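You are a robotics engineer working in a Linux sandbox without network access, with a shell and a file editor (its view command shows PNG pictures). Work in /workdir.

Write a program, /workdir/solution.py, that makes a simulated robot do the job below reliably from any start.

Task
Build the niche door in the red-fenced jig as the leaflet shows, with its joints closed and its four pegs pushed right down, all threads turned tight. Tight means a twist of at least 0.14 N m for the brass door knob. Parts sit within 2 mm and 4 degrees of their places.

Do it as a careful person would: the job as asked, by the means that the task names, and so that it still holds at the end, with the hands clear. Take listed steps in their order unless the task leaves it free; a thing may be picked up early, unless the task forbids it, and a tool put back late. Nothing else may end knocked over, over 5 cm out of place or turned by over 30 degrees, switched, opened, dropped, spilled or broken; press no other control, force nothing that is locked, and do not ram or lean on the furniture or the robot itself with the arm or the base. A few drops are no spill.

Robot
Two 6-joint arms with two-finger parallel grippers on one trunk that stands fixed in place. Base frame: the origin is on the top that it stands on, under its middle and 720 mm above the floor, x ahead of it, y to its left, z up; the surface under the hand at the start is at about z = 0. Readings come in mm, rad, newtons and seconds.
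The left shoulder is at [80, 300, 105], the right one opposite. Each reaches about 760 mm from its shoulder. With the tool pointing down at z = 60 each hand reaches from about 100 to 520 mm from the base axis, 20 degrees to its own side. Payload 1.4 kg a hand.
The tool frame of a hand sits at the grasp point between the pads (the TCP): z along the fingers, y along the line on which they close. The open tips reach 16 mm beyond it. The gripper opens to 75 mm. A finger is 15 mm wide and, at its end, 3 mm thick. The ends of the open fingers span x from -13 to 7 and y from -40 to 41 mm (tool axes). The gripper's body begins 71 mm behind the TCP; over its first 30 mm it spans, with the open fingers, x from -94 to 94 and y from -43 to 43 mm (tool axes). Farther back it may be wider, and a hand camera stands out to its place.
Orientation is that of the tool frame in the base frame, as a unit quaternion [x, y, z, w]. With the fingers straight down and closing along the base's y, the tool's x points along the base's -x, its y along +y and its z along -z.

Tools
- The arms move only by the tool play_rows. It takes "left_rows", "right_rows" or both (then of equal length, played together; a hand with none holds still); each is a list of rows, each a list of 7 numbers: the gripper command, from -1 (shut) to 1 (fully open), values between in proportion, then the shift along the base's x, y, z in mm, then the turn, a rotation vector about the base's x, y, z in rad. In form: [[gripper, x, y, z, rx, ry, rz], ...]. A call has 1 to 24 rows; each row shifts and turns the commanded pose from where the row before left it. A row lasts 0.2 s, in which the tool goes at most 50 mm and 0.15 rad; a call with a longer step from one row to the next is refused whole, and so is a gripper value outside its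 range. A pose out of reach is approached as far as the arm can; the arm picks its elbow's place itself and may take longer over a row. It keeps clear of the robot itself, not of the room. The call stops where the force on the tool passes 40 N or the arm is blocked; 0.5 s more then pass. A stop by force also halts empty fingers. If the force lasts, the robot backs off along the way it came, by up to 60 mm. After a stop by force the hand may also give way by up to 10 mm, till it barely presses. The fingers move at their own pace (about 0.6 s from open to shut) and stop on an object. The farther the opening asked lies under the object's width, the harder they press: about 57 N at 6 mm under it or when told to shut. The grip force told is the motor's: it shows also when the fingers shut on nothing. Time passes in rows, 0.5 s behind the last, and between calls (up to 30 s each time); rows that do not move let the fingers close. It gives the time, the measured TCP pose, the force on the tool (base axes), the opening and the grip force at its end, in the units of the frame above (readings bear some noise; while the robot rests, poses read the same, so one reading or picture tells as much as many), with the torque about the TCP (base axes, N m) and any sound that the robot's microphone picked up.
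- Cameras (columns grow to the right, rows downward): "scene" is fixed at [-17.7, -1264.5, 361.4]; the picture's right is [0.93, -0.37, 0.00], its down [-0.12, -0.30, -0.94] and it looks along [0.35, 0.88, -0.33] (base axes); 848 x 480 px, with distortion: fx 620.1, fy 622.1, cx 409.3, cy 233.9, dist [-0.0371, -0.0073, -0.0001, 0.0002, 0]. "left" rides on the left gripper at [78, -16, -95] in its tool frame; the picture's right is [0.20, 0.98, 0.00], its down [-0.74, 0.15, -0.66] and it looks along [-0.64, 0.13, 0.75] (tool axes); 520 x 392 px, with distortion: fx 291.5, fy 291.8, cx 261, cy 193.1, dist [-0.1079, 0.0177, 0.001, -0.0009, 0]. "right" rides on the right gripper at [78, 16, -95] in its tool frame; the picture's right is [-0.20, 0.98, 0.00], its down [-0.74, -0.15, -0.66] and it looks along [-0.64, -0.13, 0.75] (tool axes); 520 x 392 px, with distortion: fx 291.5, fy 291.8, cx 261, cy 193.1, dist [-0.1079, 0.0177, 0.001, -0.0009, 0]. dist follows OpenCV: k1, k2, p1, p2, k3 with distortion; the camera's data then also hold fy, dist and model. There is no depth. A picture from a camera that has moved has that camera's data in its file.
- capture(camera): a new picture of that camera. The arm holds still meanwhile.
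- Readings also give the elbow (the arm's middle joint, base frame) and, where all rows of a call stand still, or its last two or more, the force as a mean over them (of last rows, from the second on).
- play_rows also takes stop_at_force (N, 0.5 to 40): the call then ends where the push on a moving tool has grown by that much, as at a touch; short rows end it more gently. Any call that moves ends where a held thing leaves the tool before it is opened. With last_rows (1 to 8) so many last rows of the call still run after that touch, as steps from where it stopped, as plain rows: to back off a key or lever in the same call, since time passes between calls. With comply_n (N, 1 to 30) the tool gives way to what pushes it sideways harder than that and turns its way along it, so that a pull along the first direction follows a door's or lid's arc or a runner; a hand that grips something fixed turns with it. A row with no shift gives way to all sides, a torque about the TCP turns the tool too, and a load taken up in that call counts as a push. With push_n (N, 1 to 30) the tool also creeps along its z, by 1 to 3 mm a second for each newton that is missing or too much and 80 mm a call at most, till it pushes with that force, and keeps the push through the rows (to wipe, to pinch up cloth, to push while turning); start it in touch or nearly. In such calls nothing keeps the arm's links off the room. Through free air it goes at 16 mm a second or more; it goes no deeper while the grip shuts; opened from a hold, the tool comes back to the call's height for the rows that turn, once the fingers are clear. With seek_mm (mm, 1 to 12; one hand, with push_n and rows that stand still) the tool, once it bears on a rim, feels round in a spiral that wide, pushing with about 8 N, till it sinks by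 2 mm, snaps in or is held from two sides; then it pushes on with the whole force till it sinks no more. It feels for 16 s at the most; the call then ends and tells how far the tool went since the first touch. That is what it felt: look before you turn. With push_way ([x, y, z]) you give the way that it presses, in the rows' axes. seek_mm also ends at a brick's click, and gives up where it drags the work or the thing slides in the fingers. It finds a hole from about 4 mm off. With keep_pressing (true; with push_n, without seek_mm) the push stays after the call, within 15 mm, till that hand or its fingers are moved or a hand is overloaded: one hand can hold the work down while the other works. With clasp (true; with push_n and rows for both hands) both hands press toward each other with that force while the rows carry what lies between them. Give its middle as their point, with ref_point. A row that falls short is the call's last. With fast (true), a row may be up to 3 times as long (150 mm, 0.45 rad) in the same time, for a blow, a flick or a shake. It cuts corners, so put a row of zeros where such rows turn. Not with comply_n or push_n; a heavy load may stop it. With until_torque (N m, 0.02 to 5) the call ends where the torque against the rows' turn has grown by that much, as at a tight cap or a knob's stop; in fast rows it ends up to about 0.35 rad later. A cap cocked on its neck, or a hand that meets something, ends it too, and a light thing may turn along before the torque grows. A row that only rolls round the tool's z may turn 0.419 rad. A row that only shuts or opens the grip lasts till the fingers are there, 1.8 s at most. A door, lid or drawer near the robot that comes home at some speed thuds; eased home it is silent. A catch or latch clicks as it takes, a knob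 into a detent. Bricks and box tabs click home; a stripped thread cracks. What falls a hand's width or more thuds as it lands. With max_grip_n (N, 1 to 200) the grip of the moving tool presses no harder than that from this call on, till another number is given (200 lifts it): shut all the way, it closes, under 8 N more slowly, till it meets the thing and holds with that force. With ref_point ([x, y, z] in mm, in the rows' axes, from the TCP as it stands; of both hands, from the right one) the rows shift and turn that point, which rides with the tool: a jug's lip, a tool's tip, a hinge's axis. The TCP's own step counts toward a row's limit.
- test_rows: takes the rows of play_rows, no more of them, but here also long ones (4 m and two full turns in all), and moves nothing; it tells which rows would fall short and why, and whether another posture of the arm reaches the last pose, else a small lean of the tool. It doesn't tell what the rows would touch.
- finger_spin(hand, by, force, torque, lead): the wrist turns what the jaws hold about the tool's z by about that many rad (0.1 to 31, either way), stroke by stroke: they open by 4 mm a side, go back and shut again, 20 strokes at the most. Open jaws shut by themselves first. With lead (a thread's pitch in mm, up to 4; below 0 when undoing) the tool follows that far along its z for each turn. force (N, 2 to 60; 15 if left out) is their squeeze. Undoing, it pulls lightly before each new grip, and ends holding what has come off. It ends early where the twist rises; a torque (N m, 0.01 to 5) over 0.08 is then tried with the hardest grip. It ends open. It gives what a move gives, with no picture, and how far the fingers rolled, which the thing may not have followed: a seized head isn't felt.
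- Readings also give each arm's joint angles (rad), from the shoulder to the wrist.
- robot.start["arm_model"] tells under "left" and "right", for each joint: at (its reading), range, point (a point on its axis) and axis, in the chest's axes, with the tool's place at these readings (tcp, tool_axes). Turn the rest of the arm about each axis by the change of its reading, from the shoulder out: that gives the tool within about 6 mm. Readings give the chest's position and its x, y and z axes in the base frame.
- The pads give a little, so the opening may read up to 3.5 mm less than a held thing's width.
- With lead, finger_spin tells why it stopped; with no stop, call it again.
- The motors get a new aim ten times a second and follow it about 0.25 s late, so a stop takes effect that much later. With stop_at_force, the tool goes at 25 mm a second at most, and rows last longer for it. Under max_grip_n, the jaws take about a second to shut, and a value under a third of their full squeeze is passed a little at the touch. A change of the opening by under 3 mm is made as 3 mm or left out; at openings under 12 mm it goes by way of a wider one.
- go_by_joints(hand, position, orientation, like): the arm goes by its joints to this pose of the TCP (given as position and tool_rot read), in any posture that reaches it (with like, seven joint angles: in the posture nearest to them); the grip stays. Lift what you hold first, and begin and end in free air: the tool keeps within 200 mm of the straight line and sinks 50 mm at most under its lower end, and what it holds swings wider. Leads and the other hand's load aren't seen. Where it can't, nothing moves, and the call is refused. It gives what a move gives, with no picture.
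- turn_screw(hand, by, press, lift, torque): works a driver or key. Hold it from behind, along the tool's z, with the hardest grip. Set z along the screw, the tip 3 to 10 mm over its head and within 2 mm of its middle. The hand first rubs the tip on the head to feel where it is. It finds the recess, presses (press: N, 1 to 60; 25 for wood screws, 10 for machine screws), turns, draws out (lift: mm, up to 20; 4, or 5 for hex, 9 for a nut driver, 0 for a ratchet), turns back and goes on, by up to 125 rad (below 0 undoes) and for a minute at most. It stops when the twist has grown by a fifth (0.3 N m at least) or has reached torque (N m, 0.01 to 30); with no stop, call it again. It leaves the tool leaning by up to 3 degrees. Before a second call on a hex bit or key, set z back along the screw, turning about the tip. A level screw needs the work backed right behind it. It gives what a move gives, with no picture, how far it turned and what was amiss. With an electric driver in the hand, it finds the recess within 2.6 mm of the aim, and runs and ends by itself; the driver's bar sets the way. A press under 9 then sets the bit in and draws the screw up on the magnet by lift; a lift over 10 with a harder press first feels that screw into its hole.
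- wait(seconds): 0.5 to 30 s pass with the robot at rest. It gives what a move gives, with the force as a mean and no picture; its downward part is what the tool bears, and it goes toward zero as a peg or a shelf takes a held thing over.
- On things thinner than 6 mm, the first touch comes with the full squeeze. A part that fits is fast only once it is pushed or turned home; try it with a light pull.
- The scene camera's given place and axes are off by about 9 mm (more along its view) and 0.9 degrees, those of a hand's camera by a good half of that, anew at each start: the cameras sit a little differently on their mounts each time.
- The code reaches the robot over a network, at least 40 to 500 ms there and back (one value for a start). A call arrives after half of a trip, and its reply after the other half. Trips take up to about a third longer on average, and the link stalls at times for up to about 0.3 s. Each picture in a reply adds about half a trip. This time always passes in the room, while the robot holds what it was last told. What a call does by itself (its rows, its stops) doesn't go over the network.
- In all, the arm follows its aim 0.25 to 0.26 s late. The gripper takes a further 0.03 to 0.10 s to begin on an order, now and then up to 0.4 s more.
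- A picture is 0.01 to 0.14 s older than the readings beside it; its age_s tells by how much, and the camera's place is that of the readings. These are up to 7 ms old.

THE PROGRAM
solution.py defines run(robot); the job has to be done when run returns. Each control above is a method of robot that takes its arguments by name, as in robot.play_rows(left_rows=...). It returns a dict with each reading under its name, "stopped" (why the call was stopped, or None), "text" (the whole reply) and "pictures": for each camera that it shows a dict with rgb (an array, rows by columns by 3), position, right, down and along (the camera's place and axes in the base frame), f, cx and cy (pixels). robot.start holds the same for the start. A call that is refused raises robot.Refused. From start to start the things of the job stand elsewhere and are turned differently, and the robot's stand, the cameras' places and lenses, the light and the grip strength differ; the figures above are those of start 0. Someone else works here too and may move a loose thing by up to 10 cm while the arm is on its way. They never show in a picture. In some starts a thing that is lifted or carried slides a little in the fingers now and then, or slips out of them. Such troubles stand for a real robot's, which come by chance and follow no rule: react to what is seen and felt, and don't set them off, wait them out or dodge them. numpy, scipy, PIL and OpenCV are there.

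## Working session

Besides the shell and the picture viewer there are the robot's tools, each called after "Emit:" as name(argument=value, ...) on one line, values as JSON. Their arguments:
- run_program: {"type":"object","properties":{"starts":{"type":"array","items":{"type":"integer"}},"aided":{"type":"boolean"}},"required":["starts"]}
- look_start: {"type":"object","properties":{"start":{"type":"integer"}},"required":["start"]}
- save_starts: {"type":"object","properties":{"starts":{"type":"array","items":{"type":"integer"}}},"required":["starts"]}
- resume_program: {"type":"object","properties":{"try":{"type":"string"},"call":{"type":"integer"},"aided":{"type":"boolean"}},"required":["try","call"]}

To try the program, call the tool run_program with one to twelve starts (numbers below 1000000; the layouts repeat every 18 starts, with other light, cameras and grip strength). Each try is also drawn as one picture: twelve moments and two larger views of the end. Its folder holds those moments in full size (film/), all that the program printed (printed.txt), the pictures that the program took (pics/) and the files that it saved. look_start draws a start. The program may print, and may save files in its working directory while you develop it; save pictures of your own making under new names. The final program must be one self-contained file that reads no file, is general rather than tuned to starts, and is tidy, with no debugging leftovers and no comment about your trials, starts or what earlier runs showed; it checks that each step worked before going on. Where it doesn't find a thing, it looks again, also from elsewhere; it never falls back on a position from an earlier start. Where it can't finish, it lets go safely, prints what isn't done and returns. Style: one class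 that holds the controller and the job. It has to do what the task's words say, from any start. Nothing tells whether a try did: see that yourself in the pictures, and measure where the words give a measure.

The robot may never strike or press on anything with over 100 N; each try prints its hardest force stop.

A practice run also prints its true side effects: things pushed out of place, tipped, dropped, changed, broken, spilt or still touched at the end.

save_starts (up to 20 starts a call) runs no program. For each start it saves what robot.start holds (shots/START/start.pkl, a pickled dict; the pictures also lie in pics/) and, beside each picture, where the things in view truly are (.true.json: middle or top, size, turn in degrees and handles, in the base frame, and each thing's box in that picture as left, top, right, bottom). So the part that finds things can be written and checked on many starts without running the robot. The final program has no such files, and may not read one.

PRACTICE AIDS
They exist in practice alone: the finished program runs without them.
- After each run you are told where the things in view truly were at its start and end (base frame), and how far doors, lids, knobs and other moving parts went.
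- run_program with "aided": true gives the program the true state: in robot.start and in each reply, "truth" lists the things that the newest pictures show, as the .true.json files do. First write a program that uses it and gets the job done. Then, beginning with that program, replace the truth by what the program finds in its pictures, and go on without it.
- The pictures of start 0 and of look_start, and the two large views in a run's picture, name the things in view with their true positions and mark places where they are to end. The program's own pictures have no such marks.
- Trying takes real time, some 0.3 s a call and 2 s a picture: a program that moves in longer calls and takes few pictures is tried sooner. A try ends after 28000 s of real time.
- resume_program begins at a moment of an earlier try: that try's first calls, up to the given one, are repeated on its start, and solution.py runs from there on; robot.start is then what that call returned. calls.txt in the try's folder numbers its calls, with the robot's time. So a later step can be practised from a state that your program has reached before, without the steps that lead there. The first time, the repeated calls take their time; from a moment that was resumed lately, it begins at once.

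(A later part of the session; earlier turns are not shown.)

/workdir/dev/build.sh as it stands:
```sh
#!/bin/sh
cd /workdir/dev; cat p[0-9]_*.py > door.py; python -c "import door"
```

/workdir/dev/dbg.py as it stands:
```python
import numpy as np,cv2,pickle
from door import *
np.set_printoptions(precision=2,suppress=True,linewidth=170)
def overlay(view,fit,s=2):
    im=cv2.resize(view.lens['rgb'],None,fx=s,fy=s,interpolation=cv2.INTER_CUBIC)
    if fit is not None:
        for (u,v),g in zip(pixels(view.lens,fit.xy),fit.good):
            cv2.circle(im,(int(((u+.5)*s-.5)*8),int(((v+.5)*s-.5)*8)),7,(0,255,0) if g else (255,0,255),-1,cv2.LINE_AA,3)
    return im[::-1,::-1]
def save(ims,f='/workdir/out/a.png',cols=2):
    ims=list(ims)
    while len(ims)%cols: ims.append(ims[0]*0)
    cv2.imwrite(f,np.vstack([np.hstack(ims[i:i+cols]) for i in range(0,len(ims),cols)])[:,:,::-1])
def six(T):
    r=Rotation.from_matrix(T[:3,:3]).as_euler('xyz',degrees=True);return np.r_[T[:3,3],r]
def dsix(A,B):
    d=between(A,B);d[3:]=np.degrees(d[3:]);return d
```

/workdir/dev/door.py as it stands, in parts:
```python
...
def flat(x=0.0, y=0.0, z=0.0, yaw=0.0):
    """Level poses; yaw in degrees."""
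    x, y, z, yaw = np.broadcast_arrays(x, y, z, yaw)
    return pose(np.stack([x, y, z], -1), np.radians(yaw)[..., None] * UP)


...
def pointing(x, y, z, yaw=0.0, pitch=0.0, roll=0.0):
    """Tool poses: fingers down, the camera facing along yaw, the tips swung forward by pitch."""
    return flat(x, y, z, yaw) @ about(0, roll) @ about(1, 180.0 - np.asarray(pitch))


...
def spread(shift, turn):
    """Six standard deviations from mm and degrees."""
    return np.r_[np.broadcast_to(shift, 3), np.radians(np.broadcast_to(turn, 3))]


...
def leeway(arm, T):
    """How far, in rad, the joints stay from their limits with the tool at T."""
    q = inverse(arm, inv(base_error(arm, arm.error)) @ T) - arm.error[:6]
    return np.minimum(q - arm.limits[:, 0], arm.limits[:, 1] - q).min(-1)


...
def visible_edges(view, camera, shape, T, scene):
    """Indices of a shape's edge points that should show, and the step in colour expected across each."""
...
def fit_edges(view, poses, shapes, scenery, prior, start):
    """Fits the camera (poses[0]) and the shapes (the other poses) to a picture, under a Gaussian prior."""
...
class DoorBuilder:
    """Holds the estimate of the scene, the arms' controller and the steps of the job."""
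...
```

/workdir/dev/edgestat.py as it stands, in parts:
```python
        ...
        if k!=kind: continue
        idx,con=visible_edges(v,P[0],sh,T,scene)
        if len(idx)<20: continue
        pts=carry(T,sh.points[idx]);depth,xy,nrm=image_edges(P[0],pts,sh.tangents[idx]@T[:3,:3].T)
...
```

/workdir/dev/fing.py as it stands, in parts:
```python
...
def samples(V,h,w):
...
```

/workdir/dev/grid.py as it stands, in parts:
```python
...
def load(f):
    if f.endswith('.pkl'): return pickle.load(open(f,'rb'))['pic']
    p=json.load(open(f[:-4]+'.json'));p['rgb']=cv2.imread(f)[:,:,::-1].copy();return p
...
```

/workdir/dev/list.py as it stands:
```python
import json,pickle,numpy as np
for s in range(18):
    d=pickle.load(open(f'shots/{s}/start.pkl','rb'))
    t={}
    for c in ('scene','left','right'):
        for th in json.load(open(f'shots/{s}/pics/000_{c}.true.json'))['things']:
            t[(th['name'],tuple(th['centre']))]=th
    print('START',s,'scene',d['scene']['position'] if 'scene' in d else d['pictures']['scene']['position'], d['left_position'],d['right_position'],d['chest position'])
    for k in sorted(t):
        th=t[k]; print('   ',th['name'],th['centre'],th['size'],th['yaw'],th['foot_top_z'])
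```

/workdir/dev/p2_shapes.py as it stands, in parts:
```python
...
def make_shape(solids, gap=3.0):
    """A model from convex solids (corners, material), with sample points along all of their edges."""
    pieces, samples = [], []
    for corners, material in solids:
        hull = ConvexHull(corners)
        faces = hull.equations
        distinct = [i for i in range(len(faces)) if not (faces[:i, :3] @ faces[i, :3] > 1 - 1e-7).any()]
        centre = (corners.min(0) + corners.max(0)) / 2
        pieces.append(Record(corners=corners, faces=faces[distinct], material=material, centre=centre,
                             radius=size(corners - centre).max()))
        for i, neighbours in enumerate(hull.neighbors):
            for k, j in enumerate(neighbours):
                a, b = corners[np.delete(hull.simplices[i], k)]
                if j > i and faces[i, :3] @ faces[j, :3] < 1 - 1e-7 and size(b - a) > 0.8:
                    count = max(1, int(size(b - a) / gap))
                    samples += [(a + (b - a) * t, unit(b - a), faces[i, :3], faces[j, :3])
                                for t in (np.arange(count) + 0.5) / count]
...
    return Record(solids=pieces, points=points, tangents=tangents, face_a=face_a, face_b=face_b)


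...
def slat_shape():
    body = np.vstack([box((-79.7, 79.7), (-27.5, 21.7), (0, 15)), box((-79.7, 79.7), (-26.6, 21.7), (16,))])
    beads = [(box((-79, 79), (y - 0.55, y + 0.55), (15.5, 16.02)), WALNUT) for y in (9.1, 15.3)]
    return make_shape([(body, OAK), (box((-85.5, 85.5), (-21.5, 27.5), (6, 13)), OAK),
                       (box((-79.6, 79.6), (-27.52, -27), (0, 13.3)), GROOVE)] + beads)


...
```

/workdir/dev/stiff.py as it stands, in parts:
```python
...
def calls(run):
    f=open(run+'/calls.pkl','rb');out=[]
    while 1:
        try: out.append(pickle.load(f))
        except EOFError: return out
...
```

View /workdir/out/a.png

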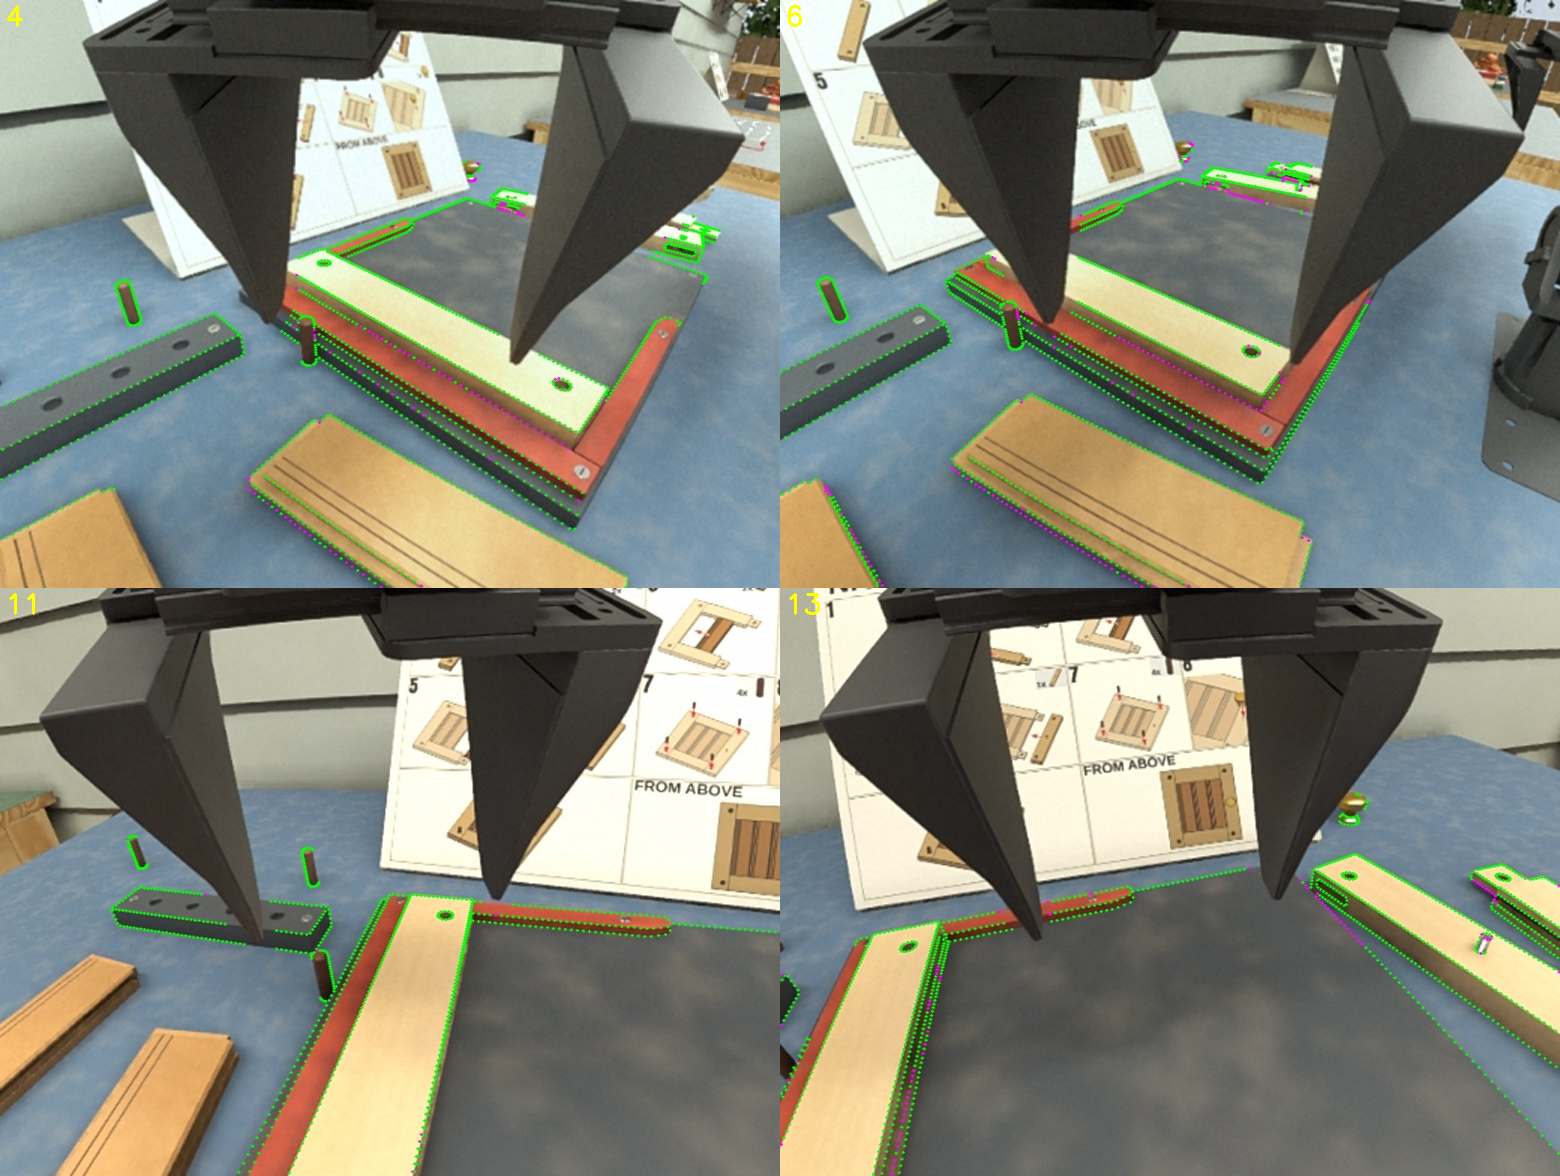

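```bash
cd /workdir/dev; python - <<'E'
p='p2_shapes.py';s=open(p).read()
s=s.replace("for y in (8, 14.5)]","for y in (9.1, 15.3)]")
s=s.replace('''    points, tangents, face_a, face_b = np.swapaxes(samples, 0, 1)
''','''    samples = np.array(samples)
    buried = [(samples[:, 0] @ piece.faces[:, :3].T + piece.faces[:, 3]).max(1) < -0.01 for piece in pieces]
    points, tangents, face_a, face_b = np.swapaxes(samples[~np.any(buried, axis=0)], 0, 1)
''')
open(p,'w').write(s)
E
./build.sh; python edgestat.py slat 015 016
python list.py | cut -c1-420 | head -60
```

```text
x [-27.5   0. ] 510 good 0.40 found 0.71 out 0.38 sd 0.69
x [-27.5  13.3] 554 good 0.84 found 0.99 out 0.04 sd 0.41
x [-27.5  15. ] 1282 good 0.93 found 0.99 out 0.16 sd 0.20
x [-26.6  16. ] 151 good 0.95 found 0.98 out 0.27 sd 0.26
x [ 8.5 16. ] 2128 good 0.42 found 0.96 out -0.27 sd 0.63
x [ 9.6 16. ] 2124 good 0.42 found 0.97 out 0.27 sd 0.58
x [14.8 16. ] 2062 good 0.52 found 1.00 out -0.14 sd 0.64
x [15.8 16. ] 2044 good 0.49 found 1.00 out 0.12 sd 0.57
x [21.7 16. ] 1022 good 0.82 found 0.99 out -0.04 sd 0.51
x [27.5  6. ] 85 good 0.26 found 0.47 out -0.57 sd 0.55
x [27.5 13. ] 842 good 0.94 found 0.98 out -0.06 sd 0.16
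y [79.7 16. ] 847 good 0.96 found 0.99 out 0.00 sd 0.23
y [85.5 13. ] 264 good 0.82 found 0.94 out 0.05 sd 0.56
z [ 79.7 -27.5] 64 good 0.48 found 0.83 out -0.00 sd 0.70
34
['015_start0/f079.pkl', '015_start0/f197.pkl', '016_start0/f269.pkl', '016_start0/f402.pkl']Traceback (most recent call last):
  File "/workdir/dev/list.py", line 3, in <module>
    d=pickle.load(open(f'shots/{s}/start.pkl','rb'))
                  ~~~~^^^^^^^^^^^^^^^^^^^^^^^^^^^^^
FileNotFoundError: [Errno 2] No such file or directory: 'shots/0/start.pkl'
```

```bash
cd /workdir/dev; python - <<'E'
p='edgestat.py';s=open(p).read()
s=s.replace("        idx,con=visible_edges(v,P[0],sh,T,scene)\n","""        ft=fit_edges(v,np.array([P[0],T]),[sh],scene[:i]+scene[i+1:],np.diag(np.r_[spread(.05,.02),spread((1,1,.3),(.2,.2,.5))]**2),np.zeros(12))
        if ft is None: continue
        T=ft.poses[1];scene[i]=(sh,T)
        idx,con=visible_edges(v,P[0],sh,T,scene)
""")
open(p,'w').write(s)
E
python edgestat.py slat 015 016
```

```text
x [-27.5   0. ] 510 good 0.59 found 0.70 out 0.19 sd 0.47
x [-27.5  13.3] 627 good 0.68 found 1.00 out 0.24 sd 0.41
x [-27.5  15. ] 1316 good 0.81 found 0.99 out 0.14 sd 0.35
x [-26.6  16. ] 150 good 0.96 found 0.99 out 0.07 sd 0.26
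x [ 8.5 16. ] 2118 good 0.95 found 0.96 out -0.05 sd 0.25
x [ 9.6 16. ] 2115 good 0.95 found 0.97 out 0.13 sd 0.10
x [14.8 16. ] 2052 good 0.98 found 1.00 out 0.05 sd 0.31
x [15.8 16. ] 2031 good 1.00 found 1.00 out 0.01 sd 0.08
x [21.7 16. ] 1527 good 0.52 found 1.00 out -0.44 sd 0.40
x [27.5  6. ] 85 good 0.38 found 0.47 out -0.14 sd 0.50
x [27.5 13. ] 844 good 0.72 found 0.97 out -0.16 sd 0.31
y [79.7 16. ] 909 good 0.99 found 0.99 out 0.00 sd 0.12
y [85.5 13. ] 266 good 0.81 found 0.92 out 0.01 sd 0.56
z [ 79.7 -27.5] 64 good 0.53 found 0.81 out -0.02 sd 0.69
0
```

```bash
cd /workdir/dev; sed -i 's/for y in (9.1, 15.3)\]/for y in (8.95, 15.15)]/; s/(-27.5, 21.7), (0, 15)/(-27.5, 21.4), (0, 15)/; s/(-26.6, 21.7), (16,)/(-26.6, 21.4), (16,)/' p2_shapes.py; ./build.sh; cat > /tmp/r.py <<'E'
import sys;sys.path.insert(0,'/workdir/dev')
from dbg import *
st=pickle.load(open('/workdir/shots/0/start.pkl','rb'))
b=DoorBuilder(Record(start=st));arm=b.arms['left'];print(np.degrees(arm.limits).round())
for p in(0,8,16,24,32):
    print(p,[(r,int(max([0]+[z for z in range(60,400,10) if leeway(arm,flat(*arm.base,0)@pointing(r,0,z,0,p))>.08]))) for r in(140,170,200,250,300,350,400,450,500,550)])
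import json
for s in range(18):
    T={}
    for c in('scene','left','right'):
        for t in json.load(open(f'/workdir/shots/{s}/pics/000_{c}.true.json'))['things']: T[t['name'],tuple(t['centre'])]=t
    o=[]
    for t in T.values():
        if 'leaf' in t['name'] or 'grooved' in t['name']: continue
        x,y,z=t['centre'];sg=1 if y>0 else -1;o.append(f"{t['name'].split()[-1][:2]}{np.hypot(x-60,y-300*sg):.0f}/{np.degrees(np.arctan2(y-300*sg,x-60))*sg:.0f}")
    print(s,' '.join(o))
E
python /tmp/r.py
```

```text
[[-148.  173.]
 [ -88.  118.]
 [  31.  175.]
 [ -88.   88.]
 [   2.  178.]
 [-118.  118.]]
0 [(140, 140), (170, 150), (200, 150), (250, 150), (300, 140), (350, 120), (400, 90), (450, 0), (500, 0), (550, 0)]
8 [(140, 160), (170, 170), (200, 180), (250, 190), (300, 180), (350, 170), (400, 140), (450, 100), (500, 0), (550, 0)]
16 [(140, 180), (170, 200), (200, 210), (250, 220), (300, 220), (350, 210), (400, 190), (450, 150), (500, 80), (550, 0)]
24 [(140, 210), (170, 230), (200, 240), (250, 250), (300, 260), (350, 250), (400, 230), (450, 210), (500, 140), (550, 0)]
32 [(140, 240), (170, 260), (200, 270), (250, 290), (300, 300), (350, 290), (400, 280), (450, 250), (500, 200), (550, 120)]
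0 st349/37 ra391/50 ra504/64 sl301/-53 sl328/-47 sl182/-44 pe479/-15 pe376/-31 pe508/-28 pe525/-30 kn563/28
1 st282/53 ra535/71 ra481/54 sl267/-58 sl326/-63 sl303/-27 pe466/-19 pe559/-30 pe515/-32 pe432/-41 kn462/31
2 st240/-41 ra293/-14 ra292/14 sl252/6 sl188/46 sl381/62 pe481/27 pe434/19 pe519/2 pe455/2 kn462/-9
3 st246/29 ra357/34 ra353/62 sl294/-53 sl178/-31 sl379/-7 pe423/-17 pe352/-25 pe401/-29 pe516/-29 kn492/45
4 st309/-37 ra251/-24 ra225/20 sl206/11 sl252/33 sl305/69 pe418/37 pe533/9 pe424/0 pe359/19 kn543/-8
5 st313/-41 ra258/-28 ra335/-6 sl281/13 sl207/65 sl440/37 pe257/31 pe432/-0 pe533/3 pe444/8 kn217/16
6 st416/-20 ra185/-17 ra285/23 sl456/34 sl219/2 sl301/50 pe432/7 pe441/12 pe383/7 pe340/-10 kn330/-10
7 st385/-30 ra305/-23 ra278/20 sl227/9 sl217/39 sl282/76 pe432/21 pe530/6 pe451/-0 kn465/3
8 st276/-36 ra475/0 ra173/5 sl181/11 sl330/35 sl401/48 pe541/21 pe419/15 pe483/13 pe342/1 kn424/-19
9 st342/-30 ra184/-16 ra509/-5 sl196/8 sl241/28 sl394/50 pe307/40 pe453/8 pe353/6 pe361/-1 kn312/10
10 st234/24 ra470/54 ra279/47 sl342/-46 sl337/-6 sl240/9 pe538/-28 pe346/-30 pe405/-29 pe470/-39
11 st434/-31 ra249/-15 ra345/19 sl172/11 sl239/40 sl435/49 pe537/20 pe354/22 pe442/-2 pe405/4 kn494/5
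12 st362/-35 ra159/-13 ra487/-3 sl161/13 sl289/27 sl266/56 pe421/35 pe429/18 pe419/8 pe358/8 kn332/4
13 st274/-48 ra190/-31 ra311/11 sl173/15 sl309/32 sl381/50 pe537/22 pe453/12 pe418/13 pe438/17 kn362/-15
14 st631/33 ra332/45 ra366/76 sl337/-47 sl490/-17 sl178/-24 pe400/-18 pe414/-23 pe523/-34 pe433/-44 kn494/25
15 st328/-41 ra184/-40 ra270/9 sl171/14 sl274/31 sl431/44 pe503/30 pe284/1 pe315/4 kn426/-11
16 st489/-9 ra315/18 ra333/-26 sl244/11 sl489/24 sl286/42 pe418/25 pe351/21 pe365/16 pe439/0 kn533/-31
17 st340/36 ra355/54 ra568/56 sl265/-58 sl331/-53 sl255/-33 pe474/-27 pe434/-43 pe385/-39 pe343/-43 kn465/16
```

```bash
cd /workdir; ls; ls dev; wc -l dev/*.py; cat dev/build.sh; cat solution.py
```

```text
dev
out
pics
runs
shots
solution.py
start0
__pycache__
bot.py
build.sh
dbg.py
devbot.py
door.py
edgestat.py
fing.pkl
fing.py
geo.py
geo2.py
geo3.py
grid.py
jigobs.pkl
kerr.py
kin.py
list.py
mont.py
p1_geometry.py
p2_shapes.py
p3_vision.py
p4_class.py
p5_handling.py
p6_job.py
p7_pegs.py
partobs.pkl
show.py
stiff.py
t1.py
vis0.py
    40 dev/bot.py
    17 dev/dbg.py
    79 dev/devbot.py
  1088 dev/door.py
    35 dev/edgestat.py
    70 dev/fing.py
    53 dev/geo.py
    41 dev/geo2.py
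    28 dev/geo3.py
    17 dev/grid.py
    35 dev/kerr.py
    42 dev/kin.py
    10 dev/list.py
    12 dev/mont.py
   196 dev/p1_geometry.py
   123 dev/p2_shapes.py
   148 dev/p3_vision.py
   274 dev/p4_class.py
   165 dev/p5_handling.py
   142 dev/p6_job.py
    40 dev/p7_pegs.py
     8 dev/show.py
    25 dev/stiff.py
    19 dev/t1.py
   133 dev/vis0.py
  2840 total
#!/bin/sh
cd /workdir/dev; cat p[0-9]_*.py > door.py; python -c "import door"
import sys
sys.path.insert(0,'/workdir/dev')
from devbot import *
def run(robot):
    b=Dev.resume(robot,'/workdir/runs/015_start0/cp_board3.pkl')
    s=b.bring_over([b.knob],flat(0,-195,19),15,upright=True);h=s.hand;b.checkpoint('knob')
    b.settle(h,s.door@pose((0,0,13))@s.home,within=.8)
    b.lean(s,(0,0,9),(0,0,0),stride=3.)
    for k in range(2):
        z=b.progress(s)[2];b.lean(s,(0,0,z),(0,0,-2.5));b.tell(b.progress(s),b.arms[h].force)
    for w in((2,0,0),(-2,0,0),(0,2,0),(0,-2,0),(0,0,0)):
        z=b.progress(s)[2];b.lean(s,np.r_[w[:2],z],np.r_[w[:2],-2.5]);b.tell(w,b.progress(s))
    b.lean(s,b.progress(s),(0,0,-1));b.look(h,b.knob)
    for k in range(5):
        r=b.robot.finger_spin(hand=h,by=25,force=15,torque=0.2,lead=1.0);b.note(r);b.tell(r['text'][:420].replace('\n',' '),b.progress(s));b.capture(h);b.tell([t for t in b.robot.lasttruth if 'knob' in t['name']])
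```

```bash
cd /workdir/dev; cat p1_geometry.py p2_shapes.py
```

```text
"""Builds the niche door in its jig, guided by the two hand cameras.

Lengths are in mm and poses are 4x4 matrices in the base frame. One Kalman filter holds the arms' errors,
the cameras' mounts and the pose of every part; each picture refines it by fitting the edges of solid models.
"""
from types import SimpleNamespace as Record

import cv2
import numpy as np
from scipy.spatial import ConvexHull
from scipy.spatial.transform import Rotation

HANDS = ("left", "right")
UP = np.array([0.0, 0.0, 1.0])


# ---------------------------------------------------------------- poses

def unit(v):
    return v / (np.linalg.norm(v, axis=-1, keepdims=True) + 1e-12)


def size(v):
    return np.linalg.norm(v, axis=-1)


def pose(position=(0, 0, 0), turn=(0, 0, 0)):
    """Poses from positions and rotation vectors."""
    position, turn = np.broadcast_arrays(np.asarray(position, float), np.asarray(turn, float))
    out = np.zeros(position.shape[:-1] + (4, 4))
    out[..., :3, :3] = Rotation.from_rotvec(turn.reshape(-1, 3).copy()).as_matrix().reshape(out[..., :3, :3].shape)
    out[..., :3, 3] = position
    out[..., 3, 3] = 1
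    return out


def frame(position, axes):
    return pose(position, Rotation.from_matrix(np.transpose(axes)).as_rotvec())


def flat(x=0.0, y=0.0, z=0.0, yaw=0.0):
    """Level poses; yaw in degrees."""
    x, y, z, yaw = np.broadcast_arrays(x, y, z, yaw)
    return pose(np.stack([x, y, z], -1), np.radians(yaw)[..., None] * UP)


def about(axis, degrees):
    return pose(turn=np.radians(np.asarray(degrees, float))[..., None] * np.eye(3)[axis])


def pointing(x, y, z, yaw=0.0, pitch=0.0, roll=0.0):
    """Tool poses: fingers down, the camera facing along yaw, the tips swung forward by pitch."""
    return flat(x, y, z, yaw) @ about(0, roll) @ about(1, 180.0 - np.asarray(pitch))


def inv(T):
    return np.linalg.inv(T)


def carry(T, points):
    return np.asarray(points, float) @ np.swapaxes(T[..., :3, :3], -1, -2) + T[..., None, :3, 3]


def spot(T, point):
    return T[..., :3, :3] @ np.asarray(point, float) + T[..., :3, 3]


def moved(T, step):
    """T shifted by step[:3] and turned about its own origin by step[3:], in base axes."""
    step = np.asarray(step, float)
    out = pose(turn=step[..., 3:] if step.shape[-1] == 6 else np.zeros_like(step)) @ T
    out[..., :3, 3] = T[..., :3, 3] + step[..., :3]
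    return out


def between(A, B):
    """The step that moves A to B."""
    turn = B[..., :3, :3] @ np.swapaxes(A[..., :3, :3], -1, -2)
    turn = Rotation.from_matrix(turn.reshape(-1, 3, 3)).as_rotvec().reshape(turn.shape[:-1])
    return np.concatenate([B[..., :3, 3] - A[..., :3, 3], turn], -1)


def heading(T):
    return np.degrees(np.arctan2(T[..., 1, 0], T[..., 0, 0]))


def wrap(degrees):
    return (degrees + 180) % 360 - 180


def spread(shift, turn):
    """Six standard deviations from mm and degrees."""
    return np.r_[np.broadcast_to(shift, 3), np.radians(np.broadcast_to(turn, 3))]


def combinations(*values):
    return [v.ravel() for v in np.meshgrid(*values, indexing="ij")]


# ---------------------------------------------------------------- arms

JOINTS = [0, 1, 3, 4, 5, 6]
# An arm's errors: joint offsets, joint flex per N m, base shift and tilt, and the slack of the present posture.
ERROR_MEAN = np.r_[np.zeros(6), 0, 1e-3, 7e-4, 0.0115, 0.005, 0, np.zeros(12)]
SLACK = spread(0.5, 0.14)
STIFFNESS = np.array([80e3, 80e3, 80e3, 11e3, 11e3, 10e3])
ERROR_SPREAD = np.r_[np.radians([0.7, 0.9, 0.9, 2.2, 1.2, 2.2]), 0, 3e-4, 5e-4, 2e-3, 2e-3, 0,
                     spread((9, 4, 3), 0.7), SLACK]


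def arm_geometry(model, chest):
    points = carry(chest, np.array(model["point"])[JOINTS])
    axes = unit(np.array(model["axis"])[JOINTS]) @ chest[:3, :3].T
    tool = chest @ frame(model["tcp"], model["tool_axes"])
    wrist = points[5] + axes[5] * ((points[4] - points[5]) @ axes[5])
    arm = Record(at=np.array(model["at"])[JOINTS], limits=np.array(model["range"])[JOINTS], points=points, axes=axes,
                 tool=tool, wrist=spot(inv(tool), wrist), shoulder=size((points[1] - points[0])[:2]),
                 links=size(np.diff([*points[1:4], wrist], axis=0)), base=points[0] * [1, 1, 0],
                 masses=[(1, points[1:3].mean(0), 1.4), (2, points[2:4].mean(0), 1.0), (3, points[3:5].mean(0), 0.45),
                         (4, points[5], 0.4), (5, spot(tool, (-44, 0, -90)), 0.7)])
    arm.zero = link_angles(arm, tool)
    arm.signs = np.sign(link_angles(arm, forward(arm, arm.at + 0.05)[-1]) - arm.zero)
    arm.limits[2, 0] = arm.at[2] - arm.zero[2] + 0.3
    return arm


def forward(arm, q):
    """How each of the six links has moved at joint angles q, followed by the tool's pose."""
    chain, T = [], np.eye(4)
    for i in range(6):
        turn = pose(turn=(q[..., i, None] - arm.at[i]) * arm.axes[i])
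        turn[..., :3, 3] = arm.points[i] - turn[..., :3, :3] @ arm.points[i]
        T = T @ turn
        chain.append(T)
    return chain + [T @ arm.tool]


def link_angles(arm, T):
    """Closed-form posture for tool poses, elbow up; the elbow is straight where they are out of reach."""
    wrist = spot(T, arm.wrist) - arm.base - arm.points[1, 2] * UP
    out = unit(wrist * [1, 1, 0])
    side, z = np.cross(UP, out), T[..., :3, 2]
    lean = np.arctan2((z * out).sum(-1), -z[..., 2])
    r = size(wrist[..., :2]) - arm.shoulder - arm.links[2] * np.sin(lean)
    h = wrist[..., 2] + arm.links[2] * np.cos(lean)
    a, b = arm.links[:2]
    elbow = np.arccos(np.clip((r * r + h * h - a * a - b * b) / (2 * a * b), -1, 1))
    upper = np.arctan2(r, h) - np.arctan2(b * np.sin(elbow), a + b * np.cos(elbow))
    back = unit(np.cross(side, z))
    roll = np.arctan2((T[..., :3, 1] * back).sum(-1), (T[..., :3, 0] * back).sum(-1))
    return np.stack([np.arctan2(out[..., 1], out[..., 0]), upper, elbow, np.pi - lean - upper - elbow,
                     np.arcsin(np.clip((z * side).sum(-1), -1, 1)), roll], -1)


def inverse(arm, T):
    return arm.at + arm.signs * (link_angles(arm, T) - arm.zero)


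def joint_errors(arm, q, error):
    chain, torque = forward(arm, q), np.zeros(np.shape(q))
    for j in range(1, 5):
        for link, centre, mass in arm.masses[j - 1:]:
            lever = (spot(chain[link], centre) - spot(chain[j], arm.points[j])) / 1000
            torque[..., j] += (np.cross(lever, -9.81 * mass * UP) * (chain[j][..., :3, :3] @ arm.axes[j])).sum(-1)
    return error[..., :6] + error[..., 6:12] * torque


def base_error(arm, error):
    return pose(arm.points[0] + error[..., 12:15], error[..., 15:18]) @ pose(-arm.points[0])


def true_tool(arm, error):
    """Where the tool really is at the arm's present readings."""
    bent = forward(arm, arm.q + joint_errors(arm, arm.q, error))[-1]
    T = moved(arm.read, between(forward(arm, arm.q)[-1], bent))
    return moved(base_error(arm, error) @ T, error[..., 18:])


def posture(arm, T):
    """The joint readings at which the tool really is at T."""
    q = inverse(arm, inv(base_error(arm, arm.error)) @ moved(T, -arm.error[18:]))
    return q - joint_errors(arm, q, arm.error)


def strain(arm, q, force):
    """How far the soft joints must be commanded beyond q for the fingertips to press with a force."""
    tips = spot(forward(arm, q + 1e-5 * np.eye(7, 6))[-1], (0, 0, 9))
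    return (tips[:6] - tips[6]) / 1e-5 @ force / STIFFNESS


def leeway(arm, T):
    """How far, in rad, the joints stay from their limits with the tool at T."""
    q = inverse(arm, inv(base_error(arm, arm.error)) @ T) - arm.error[:6]
    return np.minimum(q - arm.limits[:, 0], arm.limits[:, 1] - q).min(-1)


# ---------------------------------------------------------------- solid models

TABLE, PLATE, FENCE, PINE, OAK, WALNUT, BRASS, HOLE, STEEL, PAPER, GROOVE = range(11)
COLOURS = np.array([(100, 130, 160), (82, 85, 88), (175, 65, 50), (230, 200, 145), (205, 155, 92), (125, 75, 50),
                    (125, 92, 25), (70, 52, 30), (170, 170, 170), (240, 238, 230), (120, 88, 50)], float)
PLATE_TOP = 12.0


def box(x, y, z):
    return np.stack(combinations(x, y, z), 1).astype(float)


def lathe(profile, x=0.0, y=0.0, sides=16):
    angles = np.arange(sides) * 2 * np.pi / sides
    return np.array([(x + r * np.cos(a), y + r * np.sin(a), z) for r, z in profile for a in angles])


def holes(x, y, z, radius=5.1):
    return [(lathe([(radius, z - 0.5), (radius, z + 0.02)], side * x, y, 12), HOLE) for side in (-1, 1)]


def make_shape(solids, gap=3.0):
    """A model from convex solids (corners, material), with sample points along all of their edges."""
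    pieces, samples = [], []
    for corners, material in solids:
        hull = ConvexHull(corners)
        faces = hull.equations
        distinct = [i for i in range(len(faces)) if not (faces[:i, :3] @ faces[i, :3] > 1 - 1e-7).any()]
        centre = (corners.min(0) + corners.max(0)) / 2
        pieces.append(Record(corners=corners, faces=faces[distinct], material=material, centre=centre,
                             radius=size(corners - centre).max()))
        for i, neighbours in enumerate(hull.neighbors):
            for k, j in enumerate(neighbours):
                a, b = corners[np.delete(hull.simplices[i], k)]
                if j > i and faces[i, :3] @ faces[j, :3] < 1 - 1e-7 and size(b - a) > 0.8:
                    count = max(1, int(size(b - a) / gap))
                    samples += [(a + (b - a) * t, unit(b - a), faces[i, :3], faces[j, :3])
                                for t in (np.arange(count) + 0.5) / count]
    samples = np.array(samples)
    buried = [(samples[:, 0] @ piece.faces[:, :3].T + piece.faces[:, 3]).max(1) < -0.01 for piece in pieces]
    points, tangents, face_a, face_b = np.swapaxes(samples[~np.any(buried, axis=0)], 0, 1)
    return Record(solids=pieces, points=points, tangents=tangents, face_a=face_a, face_b=face_b)


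def jig_shape():
    outline = [(126.1, 23.7), (141.9, 23.7), (141.9, -157.4), (131.1, -157.4), (126.1, -142.4)]
    fences = [np.array([(side * x, y, z) for x, y in outline for z in (PLATE_TOP, 18.6)]) for side in (-1, 1)]
    fences.append(box((-141.9, 141.9), (22.75, 44), (PLATE_TOP, 18.6)))
    plates = [box((-144.5, 144.5), (-286.4, 51.7), (0, PLATE_TOP)), box((82, 118), (87.3, 278.8), (0, 17.7))]
    return make_shape([(c, PLATE) for c in plates] + [(c, FENCE) for c in fences], 4.0)


def stile_shape(studded):
    solids = [(box((-125, 125), (-22.5, 22.5), (0, 19)), PINE)] + holes(103, 6.5, 19)
    if studded:
        solids += [(box(side * np.array([87.7, 119.3]), (22, 22.52), (5.7, 13.3)), GROOVE) for side in (-1, 1)]
        return make_shape(solids + [(lathe([(3, 19), (3, 30)], sides=10), STEEL)])
    return make_shape(solids + [(box((-119.3, 119.3), (22, 22.52), (5.7, 13.3)), GROOVE)])


def rail_shape():
    return make_shape([(box((-75.2, 75.2), (-22.5, 22.5), (0, 19)), PINE),
                       (box((-107, 107), (-16.6, 14.6), (6, 13)), PINE),
                       (box((-75.1, 75.1), (22, 22.52), (5.7, 13.3)), GROOVE)] + holes(91.3, -1, 13, 5.25))


def slat_shape():
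    body = np.vstack([box((-79.7, 79.7), (-27.5, 21.4), (0, 15)), box((-79.7, 79.7), (-26.6, 21.4), (16,))])
    beads = [(box((-79, 79), (y - 0.55, y + 0.55), (15.5, 16.02)), WALNUT) for y in (8.95, 15.15)]
    return make_shape([(body, OAK), (box((-85.5, 85.5), (-21.5, 27.5), (6, 13)), OAK),
                       (box((-79.6, 79.6), (-27.52, -27), (0, 13.3)), GROOVE)] + beads)


def leaflet_shape():
    """The leaning board, in slices so that it also serves as an obstacle; its foot runs along y."""
    lean = 0.42
    return make_shape([(np.array([(x, y, z) for z in (low, low + 26.5) for x in (lean * z, 190) for y in (-210, 210)]),
                        PAPER) for low in np.arange(10) * 26.5], 8.0)


SHAPES = {
    "jig": jig_shape(), "grooved stile": stile_shape(False), "studded stile": stile_shape(True),
    "rail": rail_shape(), "slat": slat_shape(), "leaflet": leaflet_shape(),
    "peg": make_shape([(lathe([(3.7, 0), (5, 1.3), (5, 34.7), (3.7, 36)]), WALNUT)], 2.0),
    "knob": make_shape([(lathe([(10, 0), (10, 1.2), (6, 5)], sides=24), BRASS), (lathe([(6, 4), (6, 10)]), BRASS),
                        (lathe([(6, 9), (15, 17.7), (15, 24), (12, 26.3), (7, 27.6), (2, 28)], sides=24), BRASS)], 2.0),
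}

# Cross-sections of a finger: z, x from and to, thickness.
FINGER_SECTIONS = [(16, -8, 6.6, 2), (0, -18, 7, 4.5), (-15, -29, 7.4, 6.9), (-52, -56, 8, 22), (-68, -61, 7, 23.5)]


def finger_sections(opening):
    return [[box((x0, x1), side * (opening / 2 + np.array([0, thick])), (z,)) for z, x0, x1, thick in FINGER_SECTIONS]
            for side in (-1, 1)]


def finger_outline(opening):
    """The open fingers' silhouette as the hand camera sees it, dark against the background."""
    lines = [((6.4, 1.68, 15.8), (7.4, 6.61, -15.4), 14, 1), ((7.4, 6.61, -15.4), (8.3, 20.15, -49.9), 20, 1),
             ((-7.75, -0.31, 11.8), (-44.1, 0.56, -36.3), 24, -1), ((6.4, 1.68, 15.8), (2.15, 0, 14.7), 1, -1)]
    rows = []
    for side in (-1, 1):
        for a, b, count, sign in lines:
            a, b = (np.array([a, b]) + [0, opening / 2, 0]) * [1, side, 1]
            rows += [(a + (b - a) * t, unit(b - a), np.full(3, -50.0 * side * sign))
                     for t in (np.arange(count) + 1) / (count + 1)]
    points, tangents, contrast = np.swapaxes(rows, 0, 1)
    return Record(solids=[], points=points, tangents=tangents, contrast=contrast)


def hand_points(opening):
    """Points on the fingers, the gripper's body and its camera, in the tool frame."""
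    sections = [s for finger in finger_sections(opening) for s in finger]
    return np.vstack(sections + [box((-94, -44, 6, 50, 94), (-43, 0, 43), (-71, -115))])


def nominal_mount(hand):
    side = 1 if hand == "left" else -1
    return frame((77.6, -16.3 * side, -94.3), [(0.2027 * side, 0.9792, 0), (-0.7375, 0.153 * side, -0.6576),
                                               (-0.6435, 0.133 * side, 0.7534)])
```

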